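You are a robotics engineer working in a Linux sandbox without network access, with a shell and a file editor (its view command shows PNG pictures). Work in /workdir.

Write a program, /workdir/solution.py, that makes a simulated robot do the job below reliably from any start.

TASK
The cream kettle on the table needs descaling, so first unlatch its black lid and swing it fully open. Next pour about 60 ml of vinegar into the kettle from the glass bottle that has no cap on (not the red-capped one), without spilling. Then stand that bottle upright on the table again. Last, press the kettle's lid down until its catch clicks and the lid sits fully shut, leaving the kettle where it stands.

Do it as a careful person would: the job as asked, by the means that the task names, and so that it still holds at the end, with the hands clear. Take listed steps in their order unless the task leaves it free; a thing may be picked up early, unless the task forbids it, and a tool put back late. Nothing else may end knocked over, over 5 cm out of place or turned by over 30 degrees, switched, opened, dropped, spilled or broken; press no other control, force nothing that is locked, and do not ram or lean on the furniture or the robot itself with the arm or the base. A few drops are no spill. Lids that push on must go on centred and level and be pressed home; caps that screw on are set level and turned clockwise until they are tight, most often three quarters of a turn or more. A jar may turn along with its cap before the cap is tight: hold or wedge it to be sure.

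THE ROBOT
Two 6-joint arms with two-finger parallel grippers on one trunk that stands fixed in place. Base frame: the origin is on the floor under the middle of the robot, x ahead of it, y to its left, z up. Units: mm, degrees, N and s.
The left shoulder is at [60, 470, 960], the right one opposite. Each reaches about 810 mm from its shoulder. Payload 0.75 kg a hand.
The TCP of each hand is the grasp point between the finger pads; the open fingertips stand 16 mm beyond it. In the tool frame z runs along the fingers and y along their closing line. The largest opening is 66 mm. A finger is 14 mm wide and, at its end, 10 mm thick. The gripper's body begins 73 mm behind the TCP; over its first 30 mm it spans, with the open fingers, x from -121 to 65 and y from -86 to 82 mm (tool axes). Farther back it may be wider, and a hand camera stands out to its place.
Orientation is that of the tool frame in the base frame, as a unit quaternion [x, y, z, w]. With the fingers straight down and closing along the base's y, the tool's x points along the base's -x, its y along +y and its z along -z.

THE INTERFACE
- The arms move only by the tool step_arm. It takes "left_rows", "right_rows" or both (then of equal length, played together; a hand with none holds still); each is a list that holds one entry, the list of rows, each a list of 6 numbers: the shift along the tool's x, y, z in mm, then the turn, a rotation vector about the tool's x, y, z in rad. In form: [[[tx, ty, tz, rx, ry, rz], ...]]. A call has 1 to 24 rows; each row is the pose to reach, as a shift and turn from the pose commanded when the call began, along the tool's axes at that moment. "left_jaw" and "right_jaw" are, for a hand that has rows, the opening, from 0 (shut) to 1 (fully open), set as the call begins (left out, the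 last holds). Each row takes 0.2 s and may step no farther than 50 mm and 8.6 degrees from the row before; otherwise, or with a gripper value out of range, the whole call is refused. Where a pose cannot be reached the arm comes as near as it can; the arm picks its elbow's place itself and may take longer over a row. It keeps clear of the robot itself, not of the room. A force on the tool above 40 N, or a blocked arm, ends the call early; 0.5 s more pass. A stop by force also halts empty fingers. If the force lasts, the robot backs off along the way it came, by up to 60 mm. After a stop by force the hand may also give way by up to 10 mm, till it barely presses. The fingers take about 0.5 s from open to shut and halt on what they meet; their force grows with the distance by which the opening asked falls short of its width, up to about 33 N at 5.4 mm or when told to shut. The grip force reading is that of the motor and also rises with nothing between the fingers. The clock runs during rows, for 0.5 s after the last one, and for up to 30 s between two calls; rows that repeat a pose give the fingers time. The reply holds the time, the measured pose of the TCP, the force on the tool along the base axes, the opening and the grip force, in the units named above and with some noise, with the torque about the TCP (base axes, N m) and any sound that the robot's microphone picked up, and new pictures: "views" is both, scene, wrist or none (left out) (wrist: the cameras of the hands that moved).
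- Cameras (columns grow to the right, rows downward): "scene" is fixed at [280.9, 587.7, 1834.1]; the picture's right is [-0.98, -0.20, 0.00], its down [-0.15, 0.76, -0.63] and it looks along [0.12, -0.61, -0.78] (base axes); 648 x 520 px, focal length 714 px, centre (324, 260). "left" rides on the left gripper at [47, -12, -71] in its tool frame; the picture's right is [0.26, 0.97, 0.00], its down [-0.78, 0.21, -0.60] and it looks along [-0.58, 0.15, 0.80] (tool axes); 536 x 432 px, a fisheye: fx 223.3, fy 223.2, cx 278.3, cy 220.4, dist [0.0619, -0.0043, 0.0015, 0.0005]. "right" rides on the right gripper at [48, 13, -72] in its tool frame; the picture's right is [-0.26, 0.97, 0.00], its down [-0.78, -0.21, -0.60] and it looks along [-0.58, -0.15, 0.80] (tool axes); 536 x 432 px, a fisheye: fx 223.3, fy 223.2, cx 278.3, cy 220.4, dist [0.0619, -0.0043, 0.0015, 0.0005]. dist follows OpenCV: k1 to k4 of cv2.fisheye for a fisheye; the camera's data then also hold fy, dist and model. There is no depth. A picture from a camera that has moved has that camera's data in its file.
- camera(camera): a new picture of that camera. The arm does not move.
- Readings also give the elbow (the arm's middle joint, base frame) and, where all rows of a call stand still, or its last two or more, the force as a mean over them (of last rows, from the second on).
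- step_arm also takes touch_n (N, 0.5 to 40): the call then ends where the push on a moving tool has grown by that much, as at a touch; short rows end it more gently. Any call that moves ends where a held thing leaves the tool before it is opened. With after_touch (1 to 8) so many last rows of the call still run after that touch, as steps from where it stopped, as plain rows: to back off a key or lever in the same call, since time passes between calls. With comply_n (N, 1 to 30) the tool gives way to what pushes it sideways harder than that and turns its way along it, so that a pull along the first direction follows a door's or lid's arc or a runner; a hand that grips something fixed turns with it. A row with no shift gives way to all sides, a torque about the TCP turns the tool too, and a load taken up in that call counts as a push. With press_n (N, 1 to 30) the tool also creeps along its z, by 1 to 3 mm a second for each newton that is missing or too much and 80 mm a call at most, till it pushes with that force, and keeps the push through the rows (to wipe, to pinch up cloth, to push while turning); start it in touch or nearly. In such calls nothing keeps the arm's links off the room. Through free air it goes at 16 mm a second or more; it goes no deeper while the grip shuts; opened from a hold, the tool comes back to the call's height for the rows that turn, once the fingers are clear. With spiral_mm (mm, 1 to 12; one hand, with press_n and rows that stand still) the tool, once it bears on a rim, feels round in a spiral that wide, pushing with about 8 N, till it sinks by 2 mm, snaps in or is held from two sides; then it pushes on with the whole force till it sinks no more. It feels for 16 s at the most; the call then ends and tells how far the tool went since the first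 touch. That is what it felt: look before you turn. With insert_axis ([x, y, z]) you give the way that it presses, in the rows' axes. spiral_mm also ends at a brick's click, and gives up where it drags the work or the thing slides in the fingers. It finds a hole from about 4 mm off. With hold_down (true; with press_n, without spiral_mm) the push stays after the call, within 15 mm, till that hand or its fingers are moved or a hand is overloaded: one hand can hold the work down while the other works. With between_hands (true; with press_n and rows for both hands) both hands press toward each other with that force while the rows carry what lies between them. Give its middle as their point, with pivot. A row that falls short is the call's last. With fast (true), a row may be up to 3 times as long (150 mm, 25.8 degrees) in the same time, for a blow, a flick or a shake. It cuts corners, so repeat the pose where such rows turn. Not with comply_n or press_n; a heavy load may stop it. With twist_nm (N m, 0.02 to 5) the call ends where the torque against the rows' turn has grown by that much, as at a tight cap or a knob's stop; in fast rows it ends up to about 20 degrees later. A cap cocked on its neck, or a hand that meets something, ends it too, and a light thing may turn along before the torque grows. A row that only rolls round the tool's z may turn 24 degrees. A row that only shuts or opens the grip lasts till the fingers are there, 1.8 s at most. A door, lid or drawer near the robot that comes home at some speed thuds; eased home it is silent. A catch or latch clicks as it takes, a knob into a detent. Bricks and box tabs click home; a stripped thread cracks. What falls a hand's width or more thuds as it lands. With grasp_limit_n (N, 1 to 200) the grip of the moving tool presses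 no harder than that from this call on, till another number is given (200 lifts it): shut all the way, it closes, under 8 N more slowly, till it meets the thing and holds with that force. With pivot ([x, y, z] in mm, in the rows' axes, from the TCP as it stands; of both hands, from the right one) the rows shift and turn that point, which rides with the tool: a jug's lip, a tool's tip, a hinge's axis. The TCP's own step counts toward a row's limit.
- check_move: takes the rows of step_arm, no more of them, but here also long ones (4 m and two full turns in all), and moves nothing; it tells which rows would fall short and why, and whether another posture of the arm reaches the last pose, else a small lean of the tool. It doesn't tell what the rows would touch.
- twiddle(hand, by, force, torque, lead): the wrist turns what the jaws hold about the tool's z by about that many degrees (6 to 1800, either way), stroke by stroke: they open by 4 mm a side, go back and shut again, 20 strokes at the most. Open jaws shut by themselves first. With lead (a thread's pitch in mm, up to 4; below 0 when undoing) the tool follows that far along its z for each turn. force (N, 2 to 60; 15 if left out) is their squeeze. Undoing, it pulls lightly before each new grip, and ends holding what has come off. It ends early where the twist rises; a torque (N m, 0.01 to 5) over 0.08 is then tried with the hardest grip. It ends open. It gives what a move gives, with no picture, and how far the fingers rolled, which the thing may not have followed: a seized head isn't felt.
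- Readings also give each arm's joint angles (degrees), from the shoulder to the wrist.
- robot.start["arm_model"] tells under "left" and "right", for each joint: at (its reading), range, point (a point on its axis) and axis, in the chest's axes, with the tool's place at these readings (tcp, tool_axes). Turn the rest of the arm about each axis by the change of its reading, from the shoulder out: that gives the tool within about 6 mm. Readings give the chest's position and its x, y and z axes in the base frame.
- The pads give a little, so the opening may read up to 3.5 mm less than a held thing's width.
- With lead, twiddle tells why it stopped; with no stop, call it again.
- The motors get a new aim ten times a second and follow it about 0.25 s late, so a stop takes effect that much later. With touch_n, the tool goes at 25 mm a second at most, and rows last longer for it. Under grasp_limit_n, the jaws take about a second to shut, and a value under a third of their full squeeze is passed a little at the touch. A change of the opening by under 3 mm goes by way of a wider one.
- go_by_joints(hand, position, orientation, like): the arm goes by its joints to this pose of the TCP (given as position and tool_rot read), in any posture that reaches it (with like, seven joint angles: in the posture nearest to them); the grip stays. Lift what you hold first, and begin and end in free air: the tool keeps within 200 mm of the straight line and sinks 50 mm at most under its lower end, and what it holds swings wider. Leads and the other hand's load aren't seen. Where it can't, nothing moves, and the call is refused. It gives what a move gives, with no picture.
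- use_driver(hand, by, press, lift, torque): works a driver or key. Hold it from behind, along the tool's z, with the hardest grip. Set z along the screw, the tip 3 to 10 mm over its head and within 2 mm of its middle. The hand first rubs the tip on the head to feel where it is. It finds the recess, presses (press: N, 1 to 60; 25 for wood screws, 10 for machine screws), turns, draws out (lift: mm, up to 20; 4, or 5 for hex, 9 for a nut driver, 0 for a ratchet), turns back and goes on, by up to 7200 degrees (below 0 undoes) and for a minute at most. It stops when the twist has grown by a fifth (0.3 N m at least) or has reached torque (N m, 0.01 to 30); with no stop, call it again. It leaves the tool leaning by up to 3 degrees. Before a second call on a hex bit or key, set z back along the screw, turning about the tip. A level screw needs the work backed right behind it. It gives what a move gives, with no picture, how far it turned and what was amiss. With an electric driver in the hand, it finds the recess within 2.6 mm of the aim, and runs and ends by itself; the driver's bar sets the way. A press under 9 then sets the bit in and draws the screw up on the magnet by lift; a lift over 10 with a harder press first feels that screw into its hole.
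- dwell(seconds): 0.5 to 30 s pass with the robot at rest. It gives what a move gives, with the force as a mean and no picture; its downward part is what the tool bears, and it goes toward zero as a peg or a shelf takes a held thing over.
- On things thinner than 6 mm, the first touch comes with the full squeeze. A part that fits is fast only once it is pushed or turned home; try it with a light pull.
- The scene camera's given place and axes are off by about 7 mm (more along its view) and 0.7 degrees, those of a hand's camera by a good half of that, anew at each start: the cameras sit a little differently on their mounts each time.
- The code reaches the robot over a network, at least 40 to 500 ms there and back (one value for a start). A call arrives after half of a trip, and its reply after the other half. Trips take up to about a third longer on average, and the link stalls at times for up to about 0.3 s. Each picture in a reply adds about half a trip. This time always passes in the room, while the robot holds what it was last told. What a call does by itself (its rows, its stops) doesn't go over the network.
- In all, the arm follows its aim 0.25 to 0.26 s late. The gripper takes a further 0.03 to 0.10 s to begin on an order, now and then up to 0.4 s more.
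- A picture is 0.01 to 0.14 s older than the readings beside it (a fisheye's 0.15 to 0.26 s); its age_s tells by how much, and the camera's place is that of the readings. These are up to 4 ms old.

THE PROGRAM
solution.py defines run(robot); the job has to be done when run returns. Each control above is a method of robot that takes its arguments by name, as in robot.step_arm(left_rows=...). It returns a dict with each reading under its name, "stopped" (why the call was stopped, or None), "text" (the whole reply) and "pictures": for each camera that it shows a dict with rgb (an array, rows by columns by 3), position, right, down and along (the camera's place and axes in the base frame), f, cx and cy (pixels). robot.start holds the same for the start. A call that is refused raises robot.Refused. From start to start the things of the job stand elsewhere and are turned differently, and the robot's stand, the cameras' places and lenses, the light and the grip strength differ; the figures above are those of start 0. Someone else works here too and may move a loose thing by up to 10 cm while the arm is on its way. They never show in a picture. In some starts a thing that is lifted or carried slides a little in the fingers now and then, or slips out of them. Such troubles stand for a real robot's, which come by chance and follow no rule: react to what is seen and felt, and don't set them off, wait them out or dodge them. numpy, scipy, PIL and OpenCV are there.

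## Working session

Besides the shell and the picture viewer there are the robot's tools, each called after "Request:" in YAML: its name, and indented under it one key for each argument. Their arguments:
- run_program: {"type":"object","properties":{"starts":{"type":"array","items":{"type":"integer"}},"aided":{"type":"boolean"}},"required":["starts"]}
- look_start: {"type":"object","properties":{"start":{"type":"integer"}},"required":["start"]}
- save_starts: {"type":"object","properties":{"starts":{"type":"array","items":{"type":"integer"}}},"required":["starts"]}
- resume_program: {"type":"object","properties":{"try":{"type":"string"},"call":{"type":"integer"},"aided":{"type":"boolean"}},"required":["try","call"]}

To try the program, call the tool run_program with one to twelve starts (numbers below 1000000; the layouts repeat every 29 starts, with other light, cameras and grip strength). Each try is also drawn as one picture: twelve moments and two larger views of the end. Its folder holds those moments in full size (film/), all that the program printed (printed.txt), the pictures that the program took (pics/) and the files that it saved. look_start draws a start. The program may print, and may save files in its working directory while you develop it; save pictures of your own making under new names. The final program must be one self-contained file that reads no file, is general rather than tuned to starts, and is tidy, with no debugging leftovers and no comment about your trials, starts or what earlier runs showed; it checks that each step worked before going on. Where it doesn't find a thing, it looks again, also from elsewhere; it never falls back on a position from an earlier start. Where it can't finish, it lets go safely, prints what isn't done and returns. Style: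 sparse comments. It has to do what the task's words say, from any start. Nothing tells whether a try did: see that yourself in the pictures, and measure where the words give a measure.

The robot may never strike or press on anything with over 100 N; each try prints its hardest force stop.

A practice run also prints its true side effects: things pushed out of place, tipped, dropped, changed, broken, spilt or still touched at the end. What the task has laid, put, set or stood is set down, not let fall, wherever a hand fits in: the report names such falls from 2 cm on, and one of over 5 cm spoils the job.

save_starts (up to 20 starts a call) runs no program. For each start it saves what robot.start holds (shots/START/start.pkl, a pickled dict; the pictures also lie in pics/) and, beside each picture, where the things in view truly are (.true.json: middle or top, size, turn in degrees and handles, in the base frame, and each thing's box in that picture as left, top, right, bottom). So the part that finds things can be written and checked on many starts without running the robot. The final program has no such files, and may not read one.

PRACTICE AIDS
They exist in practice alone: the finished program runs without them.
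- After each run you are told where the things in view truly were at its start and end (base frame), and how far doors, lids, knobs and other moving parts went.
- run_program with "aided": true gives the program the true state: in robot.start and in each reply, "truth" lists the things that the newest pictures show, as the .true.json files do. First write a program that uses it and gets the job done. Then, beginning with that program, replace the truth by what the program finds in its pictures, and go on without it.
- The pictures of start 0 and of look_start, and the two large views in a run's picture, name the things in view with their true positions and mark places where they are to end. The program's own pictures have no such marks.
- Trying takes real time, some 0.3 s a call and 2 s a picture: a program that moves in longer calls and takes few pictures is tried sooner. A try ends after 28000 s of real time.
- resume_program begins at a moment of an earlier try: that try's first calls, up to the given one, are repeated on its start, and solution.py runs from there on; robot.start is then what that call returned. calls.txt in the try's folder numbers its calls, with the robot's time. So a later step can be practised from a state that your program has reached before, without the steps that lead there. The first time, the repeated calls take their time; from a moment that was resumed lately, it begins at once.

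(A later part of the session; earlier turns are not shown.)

```bash
cd /workdir; cat src/a_geom.py src/b_vision.py
```

```text
import contextlib
import copy
import math

import cv2
import numpy as np
from scipy.spatial.distance import cdist
from scipy.spatial.transform import Rotation

X, Y, UP = np.eye(3)


# ---- Geometry ----

def norm(v):
    v = np.asarray(v, float)
    return v / np.maximum(np.linalg.norm(v, axis=-1, keepdims=True), 1e-9)


def turn(axis, deg):
    return cv2.Rodrigues(norm(axis) * math.radians(deg))[0]


def rotvec(R):
    return Rotation.from_matrix(R).as_rotvec()


def pose(R=np.eye(3), p=(0, 0, 0)):
    T = np.eye(4)
    T[:3, :3], T[:3, 3] = R, p
    return T


def shift(*p):
    return pose(p=p)


def nudge(x):
    return pose(cv2.Rodrigues(np.radians(x[3:6]))[0], x[:3])


def inv(T):
    return pose(T[:3, :3].T, -T[:3, :3].T @ T[:3, 3])


def apply(T, points):
    return np.asarray(points, float) @ T[:3, :3].T + T[:3, 3]


def heading(deg):
    return turn(UP, deg)[:, 0]


def bearing(v):
    return math.degrees(math.atan2(v[1], v[0]))


def gap(A, B):
    return np.linalg.norm(A[:3, 3] - B[:3, 3]), math.degrees(np.linalg.norm(rotvec(A[:3, :3].T @ B[:3, :3])))


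def line(A, B, mm=30.0, deg=6.0):
    d, a = gap(A, B)
    n, w = max(1, math.ceil(max(d / mm, a / deg))), rotvec(A[:3, :3].T @ B[:3, :3])
    return [pose(A[:3, :3] @ cv2.Rodrigues(w * s)[0], A[:3, 3] + s * (B[:3, 3] - A[:3, 3]))
            for s in np.arange(1, n + 1) / n]


def spaced(points, n):
    """n points along a polyline, with their tangents."""
    points = np.asarray(points, float)
    s = np.r_[0, np.cumsum(np.linalg.norm(np.diff(points, axis=0), axis=1))]
    t, h = (np.arange(n) + 0.5) / n * s[-1], s[-1] / n / 2
    before, here, after = (np.column_stack([np.interp(t + d, s, c) for c in points.T]) for d in (-h, 0, h))
    return here, norm(after - before)


def circle(r, z, n, lo=0.0, hi=360.0):
    """Points, tangents and outward directions of a level arc."""
    a = np.radians(lo + (np.arange(n) + 0.5) / n * (hi - lo))
    out = np.column_stack([np.cos(a), np.sin(a), 0 * a])
    return out * r + UP * z, np.cross(UP, out), out


def to_revolved(P, profile):
    """Signed distance to a solid of revolution given as (z, r) pairs."""
    r, z = np.hypot(P[..., 0], P[..., 1]), P[..., 2]
    side = r - np.interp(z, profile[:, 0], profile[:, 1])
    ends = np.maximum(profile[0, 0] - z, z - profile[-1, 0])
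    return np.hypot(np.maximum(side, 0), np.maximum(ends, 0)) + np.minimum(np.maximum(side, ends), 0)


def to_polyline(P, corners):
    corners, best = np.asarray(corners, float), np.inf
    for a, b in zip(corners, corners[1:]):
        s = np.clip((P - a) @ (b - a) / ((b - a) @ (b - a)), 0, 1)
        best = np.minimum(best, ((P - a - s[..., None] * (b - a)) ** 2).sum(-1))
    return np.sqrt(best)


# ---- The arms' kinematics ----

SHOULDER = {'left': np.array([60.0, 470.0, 960.0]), 'right': np.array([60.0, -470.0, 960.0])}
UPPER, FORE, HAND = (60.0, 300.0), 300.0, 200.0
LOW = np.array([-175, -104, 2, -175, -105, -175.0])
HIGH = np.array([175, 70, 178, 175, 126, 175.0])
JOINT_STEP = np.array([3.5, 3.5, 4.5, 7, 7, 7])
SIGNS = {'left': np.array([-1, 1, 1, -1, 1, -1.0]), 'right': np.ones(6)}
LEVEL = turn(Y, 90)


def tool_axes(azimuth, dip, roll=0.0):
    """Fingers point along the azimuth, dipped below the horizon; unrolled, the camera is underneath."""
    return turn(UP, azimuth) @ turn(Y, dip) @ LEVEL @ turn(UP, roll)


def forward(side, q):
    """Tool pose, elbow and wrist for six joint angles."""
    R = turn(UP, q[0]) @ turn(Y, q[1])
    elbow = SHOULDER[side] + R @ [UPPER[0], 0, UPPER[1]]
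    R = R @ turn(Y, q[2] - 90)
    wrist = elbow + R[:, 0] * FORE
    R = R @ turn(X, q[3]) @ turn(Y, q[4]) @ turn(X, q[5])
    return pose(R @ LEVEL, wrist + R[:, 0] * HAND), elbow, wrist


def postures(side, T, spare=0.0):
    """The joint angles, elbow up and that far within their ranges, that reach a tool pose."""
    w = T[:3, 3] - HAND * T[:3, 2] - SHOULDER[side]
    out, d, upper = math.hypot(w[0], w[1]), np.linalg.norm(w), math.hypot(*UPPER)
    if not 60 < d < upper + FORE - 0.5:
        return []
    lean = math.degrees(math.atan2(*UPPER))
    a0 = bearing(w)
    a1 = math.degrees(math.atan2(out, w[2]) - math.acos((upper ** 2 + d * d - FORE ** 2) / (2 * upper * d))) - lean
    a2 = 180 - math.degrees(math.acos((upper ** 2 + FORE ** 2 - d * d) / (2 * upper * FORE))) + lean
    M = (turn(UP, a0) @ turn(Y, a1 + a2 - 90)).T @ T[:3, :3] @ LEVEL.T
    found = []
    for s in (1, -1):
        wrist = np.degrees([math.atan2(s * M[1, 0], -s * M[2, 0]), s * math.acos(min(max(M[0, 0], -1), 1)),
                            math.atan2(s * M[0, 1], s * M[0, 2])])
        q = np.array([a0, a1, a2, *wrist])
        if np.all(q > LOW + spare) and np.all(q < HIGH - spare):
            found.append(q)
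    return found


def follow(side, path, q, spare=0.0, jump=40.0):
    """Joint angles along a path of poses, or None where the arm cannot follow it smoothly."""
    qs = []
    for T in path:
        options = [o for o in postures(side, T, spare) if np.abs(o - q).max() < jump]
        if not options:
            return None
        q = options[0]
        qs.append(q)
    return np.array(qs)


def nearest(qs, q):
    return min(qs, key=lambda other: np.abs(other - q).sum())


def timed(corners, pace=1.0):
    """Rows of joint angles through the corners, easing in and out. A wrist that comes straight only bends."""
    corners = np.array(corners)
    for i, (a, b) in enumerate(zip(corners, corners[1:])):
        if a[4] * b[4] < 0:
            straight = np.tile(a + (b - a) * a[4] / (a[4] - b[4]), (4, 1))
            straight[:, 4] = np.sign(a[4]) * np.array([10, 4, -4, -10])
            return np.vstack([timed([*corners[:i + 1], straight[0]], pace), straight[1:3],
                              timed([straight[3], *corners[i + 1:]], pace)])
    s = np.r_[0, np.cumsum(np.abs(np.diff(corners, axis=0) / JOINT_STEP).max(1) / pace + 1e-6)]
    steps = np.r_[0.3, 0.65, np.ones(max(0, math.ceil(s[-1] - 1.9))), 0.65, 0.3]
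    return np.column_stack([np.interp(np.cumsum(steps) / steps.sum() * s[-1], s, c) for c in corners.T])


# ---- Fitting outlines to pictures ----

STEP, ANY, DARK, LIGHT = range(4)
KIND, WEIGHT = 12, 13


def edges(P, along, bright=UP, kind=STEP, weight=1.0):
    """Outline rows: place, tangent, way to the brighter side, motion with the shape's setting, kind, weight."""
    rest = [np.broadcast_to(v, (len(P), n)) for v, n in ((along, 3), (bright, 3), (0, 3), (kind, 1), (weight, 1))]
    return np.hstack([P, *rest])


def moved(T, E):
    return np.hstack([apply(T, E[:, :3]), (E[:, 3:12].reshape(-1, 3) @ T[:3, :3].T).reshape(-1, 9), E[:, 12:]])


def flanks(profile, n, eye, **kw):
    """Both sides of a surface of revolution, given as (z, r) pairs, as seen from the eye."""
    zr, t = spaced(profile, n)
    z, r, nr, nz = zr[:, 0], zr[:, 1], t[:, 0], -t[:, 1]
    c = (r - nz * (eye[2] - z) / np.maximum(nr, 1e-6)) / max(math.hypot(eye[0], eye[1]), 1e-6)
    parts = []
    for s in (-1, 1):
        a = math.atan2(eye[1], eye[0]) + s * np.arccos(np.clip(c, -1, 1))
        out = np.column_stack([np.cos(a), np.sin(a), 0 * a])
        P, N = out * r[:, None] + UP * z[:, None], out * nr[:, None] + UP * nz[:, None]
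        E = edges(P, norm(np.cross(N, eye - P)), N, **kw)
        E[:, WEIGHT] *= np.abs(c) < 0.98
        parts.append(E)
    return np.vstack(parts)


def tube(centres, along, radius, eye, **kw):
    to_eye = eye - centres
    flat = to_eye - along * np.sum(to_eye * along, 1, keepdims=True)
    k = np.minimum(radius / np.linalg.norm(flat, axis=1, keepdims=True), 0.99)
    parts = []
    for s in (-1, 1):
        N = s * norm(np.cross(along, to_eye)) * np.sqrt(1 - k * k) + norm(flat) * k
        E = edges(centres + radius * N, along, N, **kw)
        E[:, WEIGHT] *= np.linalg.norm(flat, axis=1) > 0.3 * np.linalg.norm(to_eye, axis=1)
        parts.append(E)
    return np.vstack(parts)


def sample(image, uv):
    uv = uv.astype(np.float32)
    return cv2.remap(image, uv[..., 0], uv[..., 1], cv2.INTER_LINEAR, borderMode=cv2.BORDER_REPLICATE)


def clearness(response, level, contrast):
    c = np.maximum(response, 0) / ((level + 30) * contrast)
    return c * c / (1 + c * c)


class View:
    """One picture and its lens. The camera sits at body @ mount; body is the hand, or the scene camera itself."""

    def __init__(self, pic, body=None, mount=np.eye(4)):
        self.rgb = np.asarray(pic['rgb'])[..., :3].astype(np.float32)
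        self.smooth = cv2.GaussianBlur(self.rgb, (0, 0), 0.6)
        self.f, self.c = np.array([pic['f'], pic.get('fy', pic['f'])]), np.array([pic['cx'], pic['cy']])
        self.dist = pic['dist'] if pic.get('model') == 'fisheye' else None
        if body is None:
            axes = np.column_stack([pic['right'], pic['down'], pic['along']])
            body = pose(Rotation.from_matrix(axes).as_matrix(), pic['position'])
        self.body, self.mount, self.maps = body, mount, {}
        self.usable = np.zeros(self.rgb.shape[:2], np.uint8)
        self.usable[4:-4, 4:-4] = 1

    def about(self, body, camera):
        """The same picture, with the camera at that pose and its errors reckoned about another body."""
        view = copy.copy(self)
        view.body, view.mount = body, inv(body) @ camera
        return view

    def pixels(self, P):
        """Pixels of points given in the camera's frame."""
        if self.dist is None:
            return P[..., :2] / np.maximum(P[..., 2:], 1.0) * self.f + self.c
        r = np.maximum(np.hypot(P[..., 0], P[..., 1]), 1e-9)
        t, k = np.arctan2(r, P[..., 2]), self.dist
        bent = t * (1 + t * t * (k[0] + t * t * (k[1] + t * t * (k[2] + t * t * k[3]))))
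        return P[..., :2] * (bent / r)[..., None] * self.f + self.c

    def indices(self, uv):
        h, w = self.usable.shape
        return np.clip(uv[..., 1] + 0.5, 0, h - 1).astype(int), np.clip(uv[..., 0] + 0.5, 0, w - 1).astype(int)

    def shows(self, uv):
        return self.usable[self.indices(uv)] > 0

    def project(self, E):
        """Pixels and unit normals (to the brighter side) of an outline given in the camera's frame."""
        uv = self.pixels(E[:, :3])
        t = norm(self.pixels(E[:, :3] + 0.5 * E[:, 3:6]) - uv)
        n = np.column_stack([t[:, 1], -t[:, 0]])
        side = np.sum((self.pixels(E[:, :3] + 0.5 * E[:, 6:9]) - uv) * n, 1)
        return uv, n * np.where(side < 0, -1, 1)[:, None]

    def nearest_edges(self, E, reach, contrast):
        """For each outline point: where the likeliest edge lies along its normal, and how clear it is."""
        uv, n = self.project(E)
        s = np.arange(-reach - 2, reach + 2.1, 0.5)
        across, t = uv[:, None] + s[:, None] * n[:, None], np.column_stack([-n[:, 1], n[:, 0]])
        p = sum(sample(self.smooth, across + k * t[:, None]) for k in (-1.5, 0, 1.5)) / 3
        odd, even = p[:, 5:-1] - p[:, 1:-5], 1.6 * (p[:, 3:-3] - (p[:, :-6] + p[:, 6:]) / 2)
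        raw = np.choose(E[:, KIND, None].astype(int),
                        [odd.mean(2), np.sqrt((odd ** 2 + even ** 2).mean(2)), -even.mean(2), even.mean(2)])
        a, b, c = raw[:, :-2], raw[:, 1:-1], raw[:, 2:]
        where = s[4:-4] + 0.25 * np.clip((a - c) / np.minimum(a - 2 * b + c, -1e-6), -1, 1)
        clear = clearness(b, p[:, 4:-4].mean(2), contrast) * ((b >= a) & (b > c))
        k, rows = (clear * np.exp(-1.5 * (where / reach) ** 2)).argmax(1), np.arange(len(E))
        return uv + where[rows, k, None] * n, n, clear[rows, k]

    def edge_maps(self, contrast, slack):
        """How clear an edge of each kind and of each of 16 directions lies within slack pixels."""
        if (contrast, slack) not in self.maps:
            g = cv2.GaussianBlur(self.rgb.mean(2), (0, 0), 1.0)
            gx, gy, gxx, gxy, gyy = (cv2.Sobel(g, -1, *d) / 4 for d in ((1, 0), (0, 1), (2, 0), (1, 1), (0, 2)))
            maps = np.zeros((4, 16) + g.shape, np.uint8)
            disc = cv2.getStructuringElement(cv2.MORPH_ELLIPSE, (2 * slack + 1,) * 2)
            for k in range(8):
                c, s = math.cos(k * math.pi / 8), math.sin(k * math.pi / 8)
                odd, aside = 1.3 * (gx * c + gy * s), 1.3 * np.abs(gy * c - gx * s)
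                bend = 3 * (gxx * c * c + 2 * gxy * c * s + gyy * s * s)
                even = np.abs(bend) - np.abs(3 * (gxx + gyy) - bend)
                either = np.maximum(np.abs(odd) - aside, even)
                for kind, slots, response in ((STEP, [k], odd - aside), (STEP, [k + 8], -odd - aside),
                                              (ANY, [k, k + 8], either), (DARK, [k, k + 8], even * (bend > 0)),
                                              (LIGHT, [k, k + 8], even * (bend < 0))):
                    clear = (255 * clearness(response, g, contrast)).astype(np.uint8)
                    maps[kind, slots] = cv2.blur(cv2.dilate(clear, disc), (3, 3))
            self.maps[contrast, slack] = maps
        return self.maps[contrast, slack]

    def merits(self, E, P, contrast, slack):
        """How well the outline E matches when its points are put at each of the placings P."""
        n = self.project(E)[1]
        slot = np.round(np.arctan2(n[:, 1], n[:, 0]) * 8 / math.pi).astype(int) % 16
        at = self.indices(self.pixels(P))
        w = self.usable[at] * E[:, WEIGHT]
        found = self.edge_maps(contrast, slack)[(E[:, KIND].astype(int), slot) + at] / 255
        return (found * w).sum(-1) / (0.6 * w.sum(-1) + 0.4 * E[:, WEIGHT].sum() + 1e-6)


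class Fit:
    """A shape placed in a view. The unknowns: the error of the camera's body (6), the shape's slide and
    turn on the table (3) and its setting (1); spread says how far each may be off."""

    def __init__(self, view, shape, place, setting, spread, x=(0,) * 10):
        self.view, self.shape, self.start, self.setting0 = view, shape, place, setting
        self.spread, self.x = np.maximum(spread, 1e-3), np.array(x, float)

    def placed(self, x):
        T = self.start @ pose(turn(UP, x[8]))
        T[:2, 3] += x[6:8]
        return T

    def in_body(self, x):
        return inv(self.view.body @ nudge(x)) @ self.placed(x)

    def in_camera(self, x):
        return inv(self.view.mount) @ self.in_body(x)

    place = property(lambda self: self.placed(self.x))
    held = property(lambda self: self.in_body(self.x))
    setting = property(lambda self: self.setting0 + self.x[9])

    def outline(self):
        T = self.in_camera(self.x)
        E = self.shape.outline(inv(T)[:3, 3], self.setting)
        return E[E[:, WEIGHT] > 0]

    def refine(self, reaches=(8, 6, 4, 3, 3)):
        view = self.view
        for reach in reaches:
            E, x0 = self.outline(), self.x.copy()
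            seen = moved(self.in_camera(x0), E)
            weight = E[:, WEIGHT] * view.shows(view.pixels(seen[:, :3]))
            target, n, clear = view.nearest_edges(seen, reach, self.shape.contrast)

            def misses(x):
                P = apply(self.in_camera(x), E[:, :3] + (x[9] - x0[9]) * E[:, 9:12])
                return np.sum((view.pixels(P) - target) * n, 1)

            r = misses(x0)
            J = np.column_stack([(misses(x0 + 0.01 * d) - r) / 0.01 for d in np.eye(10)])
            dx, prior = np.zeros(10), (0.6 + reach / 4) ** 2 / self.spread ** 2
            for scale in (reach / 2, reach / 3, reach / 4, reach / 5, reach / 5):
                w = weight * clear / (1 + ((r + J @ dx) / scale) ** 2)
                H = J.T @ (J * w[:, None]) + np.diag(prior)
                dx = -np.linalg.solve(H, J.T @ (w * r) + prior * x0)
            self.x = x0 + dx
        self.support = weight @ (clear * np.exp(-0.5 * (r + J @ dx) ** 2))
        self.share = self.support / (weight.sum() + 5)
        self.merit = self.support / (0.6 * weight.sum() + 0.4 * E[:, WEIGHT].sum() + 5) \
            - 0.002 * np.sum((self.x / self.spread) ** 2)
        self.covariance = np.linalg.inv(H) * (0.6 + reach / 4) ** 2
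        return self

    def search(self, keep=4, tries=6000):
        """Draw placings within the spread, then refine the likeliest of them."""
        E, T = self.outline(), self.in_camera(self.x)
        seen = moved(T, E)
        J = np.stack([(apply(self.in_camera(self.x + 0.01 * d), E[:, :3] + 0.01 * d[9] * E[:, 9:12]) - seen[:, :3]) * 100
                      for d in np.eye(10)])
        rng = np.random.default_rng(0)
        xs = rng.normal(size=(tries, 10)) * self.spread * 1.2
        seeds = np.zeros((1, 10))
        for slack, count, narrow in ((5, 40, 0.25), (3, 4 * keep, 0)):
            xs = np.vstack([xs, seeds])
            P = (seen[:, :3] + np.tensordot(xs, J, 1)).astype(np.float32)
            merit = self.view.merits(seen, P, self.shape.contrast, slack) - 0.002 * np.sum((xs / self.spread) ** 2, 1)
            seeds = xs[np.argsort(-merit)[:count]]
            xs = (seeds + rng.normal(size=(tries // 2 // count, count, 10)) * self.spread * narrow).reshape(-1, 10)
        chosen = []
        for x in seeds:
            uv = self.view.pixels(seen[:, :3] + np.tensordot(x, J, 1))
            if len(chosen) < keep and all(np.abs(uv - other).mean() > 2.5 for _, other in chosen):
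                chosen.append((x, uv))
        fits = [Fit(self.view, self.shape, self.start, self.setting0, self.spread, self.x + x).refine((12, 8, 6, 4, 3, 3))
                for x in [x for x, _ in chosen] + [0]]
        return max(fits, key=lambda fit: fit.merit)


def scan(view, shape, setting, low, high, height, step, slack, keep, yaw=0.0):
    """The likeliest places for a shape that stands at that height anywhere between two corners."""
    camera = inv(view.body @ view.mount)
    span = np.arange(-45, 45, step) + step / 2
    offsets = np.stack(np.meshgrid(span, span, [0]), -1).reshape(-1, 3)
    places, merits = [], []
    for x in np.arange(low[0] + 45, high[0] + 45, 90):
        for y in np.arange(low[1] + 45, high[1] + 45, 90):
            T = camera @ pose(turn(UP, yaw), [x, y, height])
            if view.shows(view.pixels(apply(T, [[0, 0, 0], [0, 0, 100], [0, 0, 200]]))).any():
                E = shape.outline(inv(T)[:3, 3], setting)
                E = moved(T, E[E[:, WEIGHT] > 0])
                merits += list(view.merits(E, E[:, :3] + (offsets @ camera[:3, :3].T)[:, None], shape.contrast, slack))
                places += list(offsets + [x, y, height])
    places, merits, best = np.array(places), np.array(merits), []
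    while len(best) < keep and len(merits) and merits.max() > 0:
        best.append((places[merits.argmax()], merits.max()))
        merits[np.linalg.norm(places - best[-1][0], axis=1) < 25] = 0
    return best
```

```bash
cd /workdir; cat src/c_shapes.py src/d_find.py src/e_arm.py
```

```text
# ---- The things, each in its own frame with the origin on the table ----

TABLE = 820.0
HINGE, KNOB, OPEN = np.array([58.0, 0, 199.0]), np.array([-14.5, 0, 220.5]), 82.0


def lid_frame(deg):
    return pose(p=HINGE) @ pose(turn(Y, deg)) @ pose(p=-HINGE)


def facing(E, eye):
    return np.sum(norm(E[:, :2]) * norm(eye - E[:, :3])[:, :2], 1)


class Kettle:
    """x points to the handle; the setting is the lid's angle."""
    name, contrast = 'kettle', 0.2
    wall = np.array([[16, 78.1], [30, 77.8], [60, 74.5], [100, 70.1], [140, 65.9], [170, 61.7], [190, 58.6]])
    dome = np.array([[199.3, 56.2], [204.5, 45], [207.6, 30], [208.8, 15]])
    handle = np.insert([[66, 179.4], [100.3, 177.4], [111, 175], [117.8, 169.2], [120.5, 160.1], [126, 77.4],
                        [124.7, 62.2], [118.4, 51.2], [107.1, 44.6], [84, 37.1]], 1, 0, axis=1)
    knob = np.array([-13.8, 0, 0])

    @classmethod
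    def marks(cls, eye):
        """The black foot and the water gauge."""
        band, t, out = circle(78.4, 15.5, 44)
        z = np.linspace(39.3, 137.2, 7)
        r = np.interp(z, *cls.wall.T) + 0.5
        gauge = []
        for s, end in ((-1, 33.3), (1, 143.2)):
            P = np.column_stack([np.sqrt(r * r - 12.2 ** 2), 0 * z + s * 12.2, z])
            gauge += [edges(P, norm(np.gradient(P, axis=0)), s * Y),
                      edges(*circle(np.interp(end, *cls.wall.T) + 0.5, end, 2, -5, 5)[:2], UP * s)]
        E = np.vstack([edges(band, t, UP - 0.3 * out), edges(circle(77.4, 0, 44)[0], t, 0.3 * out - UP),
                       moved(pose(turn(UP, -102.4)), np.vstack(gauge))])
        E[:, WEIGHT] *= facing(E, eye) > -0.05 - 0.1 * (E[:, 2] > 5)
        return E

    @classmethod
    def body(cls, eye, deg):
        sides = flanks(cls.wall, 14, eye, kind=ANY)
        sides[:, WEIGHT] *= (sides[:, 2] < 150) | (sides[:, 0] > -40)
        a = np.linspace(-180, 180, 181)
        r = np.interp(np.abs(a), [0, 3, 6, 12, 18, 26, 34, 42, 55], [80.1, 79, 76.2, 70, 64.9, 59.9, 58.1, 57.4, 58.9])
        rim = np.column_stack([-r * np.cos(np.radians(a)), r * np.sin(np.radians(a)), 189.8 + 0.187 * (r - 58.9)])
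        lip = edges(*spaced(rim, 48), kind=ANY, weight=0.6)
        lip[:, WEIGHT] *= lip[:, 0] < (50 if deg > 10 else -36)
        return np.vstack([sides, tube(*spaced(cls.handle, 24), 11.1, eye), lip])

    @classmethod
    def lid(cls, eye):
        """The plate and the knob, in the lid's frame."""
        top = flanks(cls.dome, 8, eye)
        top[:, WEIGHT] *= top[:, 0] > -39.9
        plate = np.vstack([tube(*circle(56.2, 196.5, 36, -135.2, 135.2)[:2], 2.8, eye), top,
                           tube(*spaced([[-39.9, -39.6, 196.5], [-39.9, 39.6, 196.5]], 9), 2.8, eye)])
        head = np.vstack([tube(*circle(7.2, 220.1, 14)[:2], 4.5, eye - cls.knob, kind=ANY),
                          flanks([[212, 5.2], [217, 5.2]], 2, eye - cls.knob)])
        return plate, moved(pose(p=cls.knob), head)

    @classmethod
    def outline(cls, eye, deg):
        L, marks = lid_frame(deg), cls.marks(eye)
        plate, head = cls.lid(apply(inv(L), eye))
        lid = np.vstack([plate, head])
        lid[:, 9:12] = np.cross(Y, lid[:, :3] - HINGE) * math.pi / 180
        E, heads = np.vstack([marks, cls.body(eye, deg), moved(L, lid)]), slice(-len(head), None)

        # Along each line of sight: drop the edges that are hidden, or black on black.
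        start = E[:, :3] + 1.5 * norm(E[:, 6:9])
        start[:len(marks)] = marks[:, :3] + 2 * norm(marks[:, :3] * [1, 1, 0])
        t = np.r_[np.arange(-120, -10, 5), np.arange(-10, 10, 2), np.arange(10, 160, 5)]
        Q = start[:, None] + t[:, None] * norm(eye - start)[:, None]
        cream = to_revolved(Q, np.vstack([[0, 76.4], cls.wall, [193, 57]])) < -0.5
        cream &= (Q[..., 2] < 150) | (np.hypot(Q[..., 0], Q[..., 1]) > 53)
        P = apply(inv(L), Q)
        black = (to_revolved(P, np.vstack([[193.7, 56.2], [196.5, 59], cls.dome])) < 0) & (P[..., 0] > -42.7)
        black |= to_polyline(Q, np.vstack([[55, 0, 180], cls.handle[1:-1], [72, 0, 38]])) < 10.1
        black |= to_polyline(Q, [HINGE - 15 * Y, HINGE + 15 * Y]) < 5
        cap = np.hypot(np.maximum(np.hypot(P[..., 0] - cls.knob[0], P[..., 1]) - 7.2, 0), P[..., 2] - 220.1) < 4.5
        behind = (black | cap)[:, t < 0] & (np.cumsum(cream[:, t < 0][:, ::-1], 1)[:, ::-1] == 0)
        behind[:len(marks)], behind[heads] = False, cap[heads, t < 0]
        E[heads, WEIGHT] *= np.where(black[heads].any(1), 0.5, 1)
        E[:, WEIGHT] *= ~(cream | black | cap)[:, t >= 0].any(1) & ~behind.any(1)
        return E


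class Bottle:
    """The setting is the height of the vinegar; below zero, the vinegar is left out."""
    name, contrast, bore = 'bottle', 0.07, 26.9
    wall = [[4, 28.2], [103.6, 28.2], [120, 23.9], [135, 18.2], [150, 13.4], [160, 13.2]]

    @classmethod
    def outline(cls, eye, level):
        sides = [flanks(cls.wall, 22, eye, kind=ANY, weight=0.7),
                 flanks([[168, 13.1], [181, 13.1]], 2, eye, kind=ANY, weight=0.7)]
        lip = edges(*circle(13.1, 183, 16)[:2], kind=DARK if eye[2] > 230 else ANY)
        ring = edges(*circle(15.4, 166.8, 20)[:2], kind=LIGHT if eye[2] > 230 else ANY, weight=1.5)
        foot = edges(*circle(27.3, 1.3, 24)[:2], kind=ANY, weight=0.7)
        surface = edges(*circle(cls.bore, level, 32))
        surface[:, 9:12] = UP
        ring[:, WEIGHT] *= facing(ring, eye) > -0.3
        foot[:, WEIGHT] *= facing(foot, eye) > 0
        surface[:, WEIGHT] *= level > 0 and norm(eye - UP * level)[2] > 0.15
        return np.vstack(sides + [lip, ring, foot, surface])


# ---- The hands ----

MOUNT = {side: pose(Rotation.from_matrix([[0.256 * k, -0.7758, -0.5769], [0.9667, 0.2054 * k, 0.1526 * k],
                                          [0, -0.5967, 0.8025]]).as_matrix(), [48.2, -12.7 * k, -72.5])
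         for side, k in (('left', 1), ('right', -1))}


def on_finger(s, opening, x, z, out=0.0):
    return [x, s * (opening / 2 + out + 0.085 * (16 - z)), z]


class Fingers:
    """The fingers' edges as the hand's own camera sees them; the setting is the opening."""
    contrast = 0.6

    @staticmethod
    def outline(eye, opening):
        parts = []
        for s in (-1, 1):
            pieces = [((-1.6, 16.1), (-22.9, -48), [-1, -s / 2, 0], 16), ((8.8, 16.1), (-1.6, 16.1), [0, -0.3 * s, 1], 3)]
            if s * eye[1] < 0:
                pieces += [((8.8, 16.1), (22.2, -30), [1, 0, 0.3], 12), ((4, -56), (16, -56), UP, 4)]
            else:
                pieces += [((8.8, 16.1), (22.2, -30, 5), [1, s / 2, 0.5], 12)]
            parts += [edges(*spaced([on_finger(s, opening, *a), on_finger(s, opening, *b)], n), bright)
                      for a, b, bright, n in pieces]
        return np.vstack(parts)


def hand_view(pic, tool, mount, opening):
    """A hand camera's picture, less what the fingers and the lens's border hide."""
    view = View(pic, tool, mount)
    free = cv2.circle(np.zeros_like(view.usable), tuple(int(c) for c in view.c), 262, 1, -1)
    shape = [(8.8, 16, 2), (22, -30, 8), (27, -40, 16), (30, -50, 22), (24, -72, 24), (-22, -72, 0), (-23, -48, 0), (-1.6, 16, 0)]
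    for s in (-1, 1):
        for deep in (0, 1):
            corners = [on_finger(s, opening, x, z, out * deep) for x, z, out in shape + shape[:1]]
            uv = view.pixels(apply(inv(mount), spaced(corners, 150)[0]))
            cv2.fillPoly(free, [uv.round().astype(np.int32)], 0)
    view.usable &= cv2.erode(free, np.ones((9, 9), np.uint8))
    return view


def fit_mount(side, pic, opening):
    """Where the camera truly sits on the hand, from the fingers in its picture."""
    fit = Fit(View(pic, MOUNT[side]), Fingers, np.eye(4), opening, [3, 2, 5, 0.35, 0.35, 0.35, 0, 0, 0, 0])
    return inv(fit.search(tries=2000).held)


# ---- Finding the things anywhere on the table ----

REGION = np.array([[200.0, -540.0], [740.0, 450.0]])
SCENE_ERROR, HAND_ERROR = [5, 5, 9, 0.5, 0.5, 0.5], [8, 8, 8, 3, 3, 3]
LEAST, LIKELY, SURE = 0.15, 0.25, 0.33
FULL = 82.0


def merit(fit):
    return fit.merit if fit else -1.0


def body_error(view):
    return SCENE_ERROR if view.dist is None else HAND_ERROR


def find_kettle(view, lid=0.0, region=REGION):
    fits = []
    for p, _ in scan(view, Kettle, lid, *region, TABLE, 7.5, 4, 3):
        turns = [(scan(view, Kettle, lid, p - 45, p + 44, TABLE, 4.5, 3, 1, yaw), yaw) for yaw in range(0, 360, 15)]
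        for _, place, yaw in sorted([(-best[0][1], tuple(best[0][0]), yaw) for best, yaw in turns if best])[:2]:
            fits.append(Fit(view, Kettle, pose(turn(UP, yaw), place), lid, body_error(view) + [15, 15, 10, 0]).refine())
    best = max(fits, key=merit, default=None)
    return best and Fit(view, Kettle, best.place, lid, body_error(view) + [4, 4, 6, 0]).search()


def capped(fit):
    top = np.vstack([circle(r, z, 6)[0] for r in (4, 10) for z in (172, 180)])
    uv = fit.view.pixels(apply(fit.in_camera(fit.x), top))
    rgb = sample(fit.view.smooth, uv[None])[0][fit.view.shows(uv)]
    return np.sum(rgb[:, 0] > 1.5 * rgb[:, 1:].max(1) + 10) > 5


def find_bottle(view, level=FULL, region=REGION):
    fits = [Fit(view, Bottle, pose(p=p), level, body_error(view) + [8, 8, 0, 3]).refine((4, 3, 3, 2, 2))
            for p, _ in scan(view, Bottle, level, *region, TABLE, 3, 2, 8)]
    return max((fit for fit in fits if not capped(fit)), key=merit, default=None)


def vinegar_level(fit):
    """The height of the vinegar, from the rim of its blue-tinted surface; None where that is unclear."""
    view, T, levels = fit.view, fit.in_camera(fit.x), np.arange(25, 100, 0.5)
    rgb, near = cv2.GaussianBlur(view.rgb, (0, 0), 0.8) + 12, bearing(inv(T)[:3, 3])
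    arcs = [circle(Bottle.bore, 0, 15, a - 45, a + 45)[0] + levels[:, None, None] * UP for a in (near, near + 180)]
    blue = np.array([sample(np.log(rgb[..., 1:].mean(2) / rgb[..., 0]), view.pixels(apply(T, arc))) for arc in arcs])
    top = np.percentile(blue, 95)
    label = np.median(blue[0, (levels > 42) & (levels < 78)], 0) < top - 0.15
    front, back = np.clip(blue, top - 0.09, top)
    steps = ((front[10:] - front[:-10]) * ~label + back[:-10] - back[10:]).mean(1)
    peak = np.abs(np.arange(len(steps)) - steps.argmax()) < 14
    trace('level steps', steps.max().round(3), steps[~peak].max().round(3), label.mean().round(2))
    if steps.max() > max(0.035, 1.5 * steps[~peak].max()):
        return np.average(levels[5:-5], weights=np.maximum(steps - 0.6 * steps.max(), 0) * peak)


# ---- Driving an arm ----

class Trouble(Exception):
    pass


class Overload(Trouble):
    pass


class Astray(Trouble):
    pass


class Arm:
    """Moves so that the readings, not the commands, follow a path: it allows for sag and joint friction."""

    def __init__(self, robot, side):
        self.robot, self.side, self.heard = robot, side, ''
        self.read(robot.start)
        self.aim, self.home = self.at.copy(), self.q.copy()
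        self.trim, self.drag = np.zeros(6), np.zeros(6)
        pic = robot.start['pictures'][side]
        self.given = inv(self.at) @ View(pic).body
        self.lens = hand_view(pic, self.at, fit_mount(side, pic, self.opening), self.opening)

    def read(self, reply):
        side = self.side
        self.at = pose(Rotation.from_quat(reply[side + '_tool_rot']).as_matrix(), reply[side + '_position'])
        q = np.delete(reply[side + '_joint angles'], 2) * SIGNS[side]
        self.q = nearest(postures(side, self.at, -3) + [q + 0.5], q)
        self.opening = reply[side + '_opening']
        self.heard += reply['text']
        trace(setattr(self, 'force', np.array(reply[side + '_wrist_force'])), quiet=True)

    def send(self, aims, opening=None, **options):
        rows = []
        for T in aims:
            rows += line(rows[-1] if rows else self.aim, T, 48, 8.3)[:-1] + [T]
        if opening is not None:
            options[self.side + '_jaw'] = min(opening / 66, 1.0)
        for i in range(0, len(rows), 24):
            steps = [inv(self.aim) @ T for T in rows[i:i + 24]]
            options[self.side + '_rows'] = [[[float(v) for v in (*D[:3, 3], *rotvec(D[:3, :3]))] for D in steps]]
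            try:
                reply = self.robot.step_arm(**options)
            except self.robot.Refused as refusal:
                raise Trouble(refusal)
            self.read(reply)
            self.aim, why = rows[i:i + 24][-1], reply['stopped']
            if why or 'out of reach' in reply['text']:
                trace('STOPPED', why, self.q.round(), [l for l in reply['text'].split('\n') if 'reach' in l])
                self.aim = self.at.copy()
                kind = Astray if not why else Overload if 'force' in why else Trouble
                raise kind(why or 'the %s arm fell short' % self.side)

    def aims_along(self, qs, pace):
        """The more the arm is stretched, the more its friction reads as force, and the shorter its steps."""
        aims, last = [], self.q
        before = nearest(postures(self.side, self.aim, -3) + [self.q + 3], self.q)
        for q in qs:
            self.drag, last = np.clip(self.drag + (q - last) / 0.3, -1, 1), q
            out = np.linalg.norm((forward(self.side, q)[2] - SHOULDER[self.side])[:2])
            friction, sag = np.array([0.05, 0.0021 * out, 0.35, 0.1, 0.25, 0.1]), 0.004 * (out - 150)
            ahead = np.clip(q + self.trim + friction * self.drag - [0, sag, 0, 0, 0, 0], LOW + 0.5, HIGH - 0.5)
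            count = 1 + int(np.abs(ahead - before)[1:3].max() / (pace * np.interp(q[2], [52, 80], [1.7, 7])))
            aims += [forward(self.side, step)[0] for step in np.linspace(before, ahead, count + 1)[1:]]
            before = ahead
        return aims + aims[-1:]

    def run(self, qs, learn=0.5, **options):
        """Follow a path of joint angles; after a stop by force, go on more slowly."""
        for pace in (1.0, 0.5, 0.25):
            try:
                self.send(self.aims_along(qs, pace), **options)
                break
            except Overload:
                if pace < 0.3:
                    raise
                qs = qs[np.abs(qs - self.q).max(1).argmin():]
                qs = np.vstack([timed([self.q, qs[0]], 0.4), qs])
        self.trim = np.clip(self.trim + learn * np.clip(qs[-1] - self.q, -1.5, 1.5), -4, 4)
        trace('run', self.side, len(qs), 'at', self.at[:3, 3].round(1), 'err', (self.at - forward(self.side, qs[-1])[0])[:3, 3].round(1), 'q', self.q.round(), 'trim', self.trim.round(1), 'F', self.force, 'open', self.opening)

    def glide(self, path, **options):
        qs = follow(self.side, path, self.q)
        if qs is None:
            raise Trouble('the %s arm cannot follow its path' % self.side)
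        self.run(qs, **options)

    def move(self, T, mm=22.0, within=None):
        self.glide(line(self.at, T, mm, 5))
        for _ in range(4 if within else 0):
            if gap(self.at, T)[0] > within:
                self.glide([T])

    def grip(self, opening, rows=5):
        self.send([self.aim] * rows, opening)

    def look(self):
        reply = self.robot.camera(camera=self.side)
        pic, self.heard = reply['pictures'][self.side], self.heard + reply['text']
        return hand_view(pic, View(pic).body @ inv(self.given), self.lens.mount, self.opening)
```

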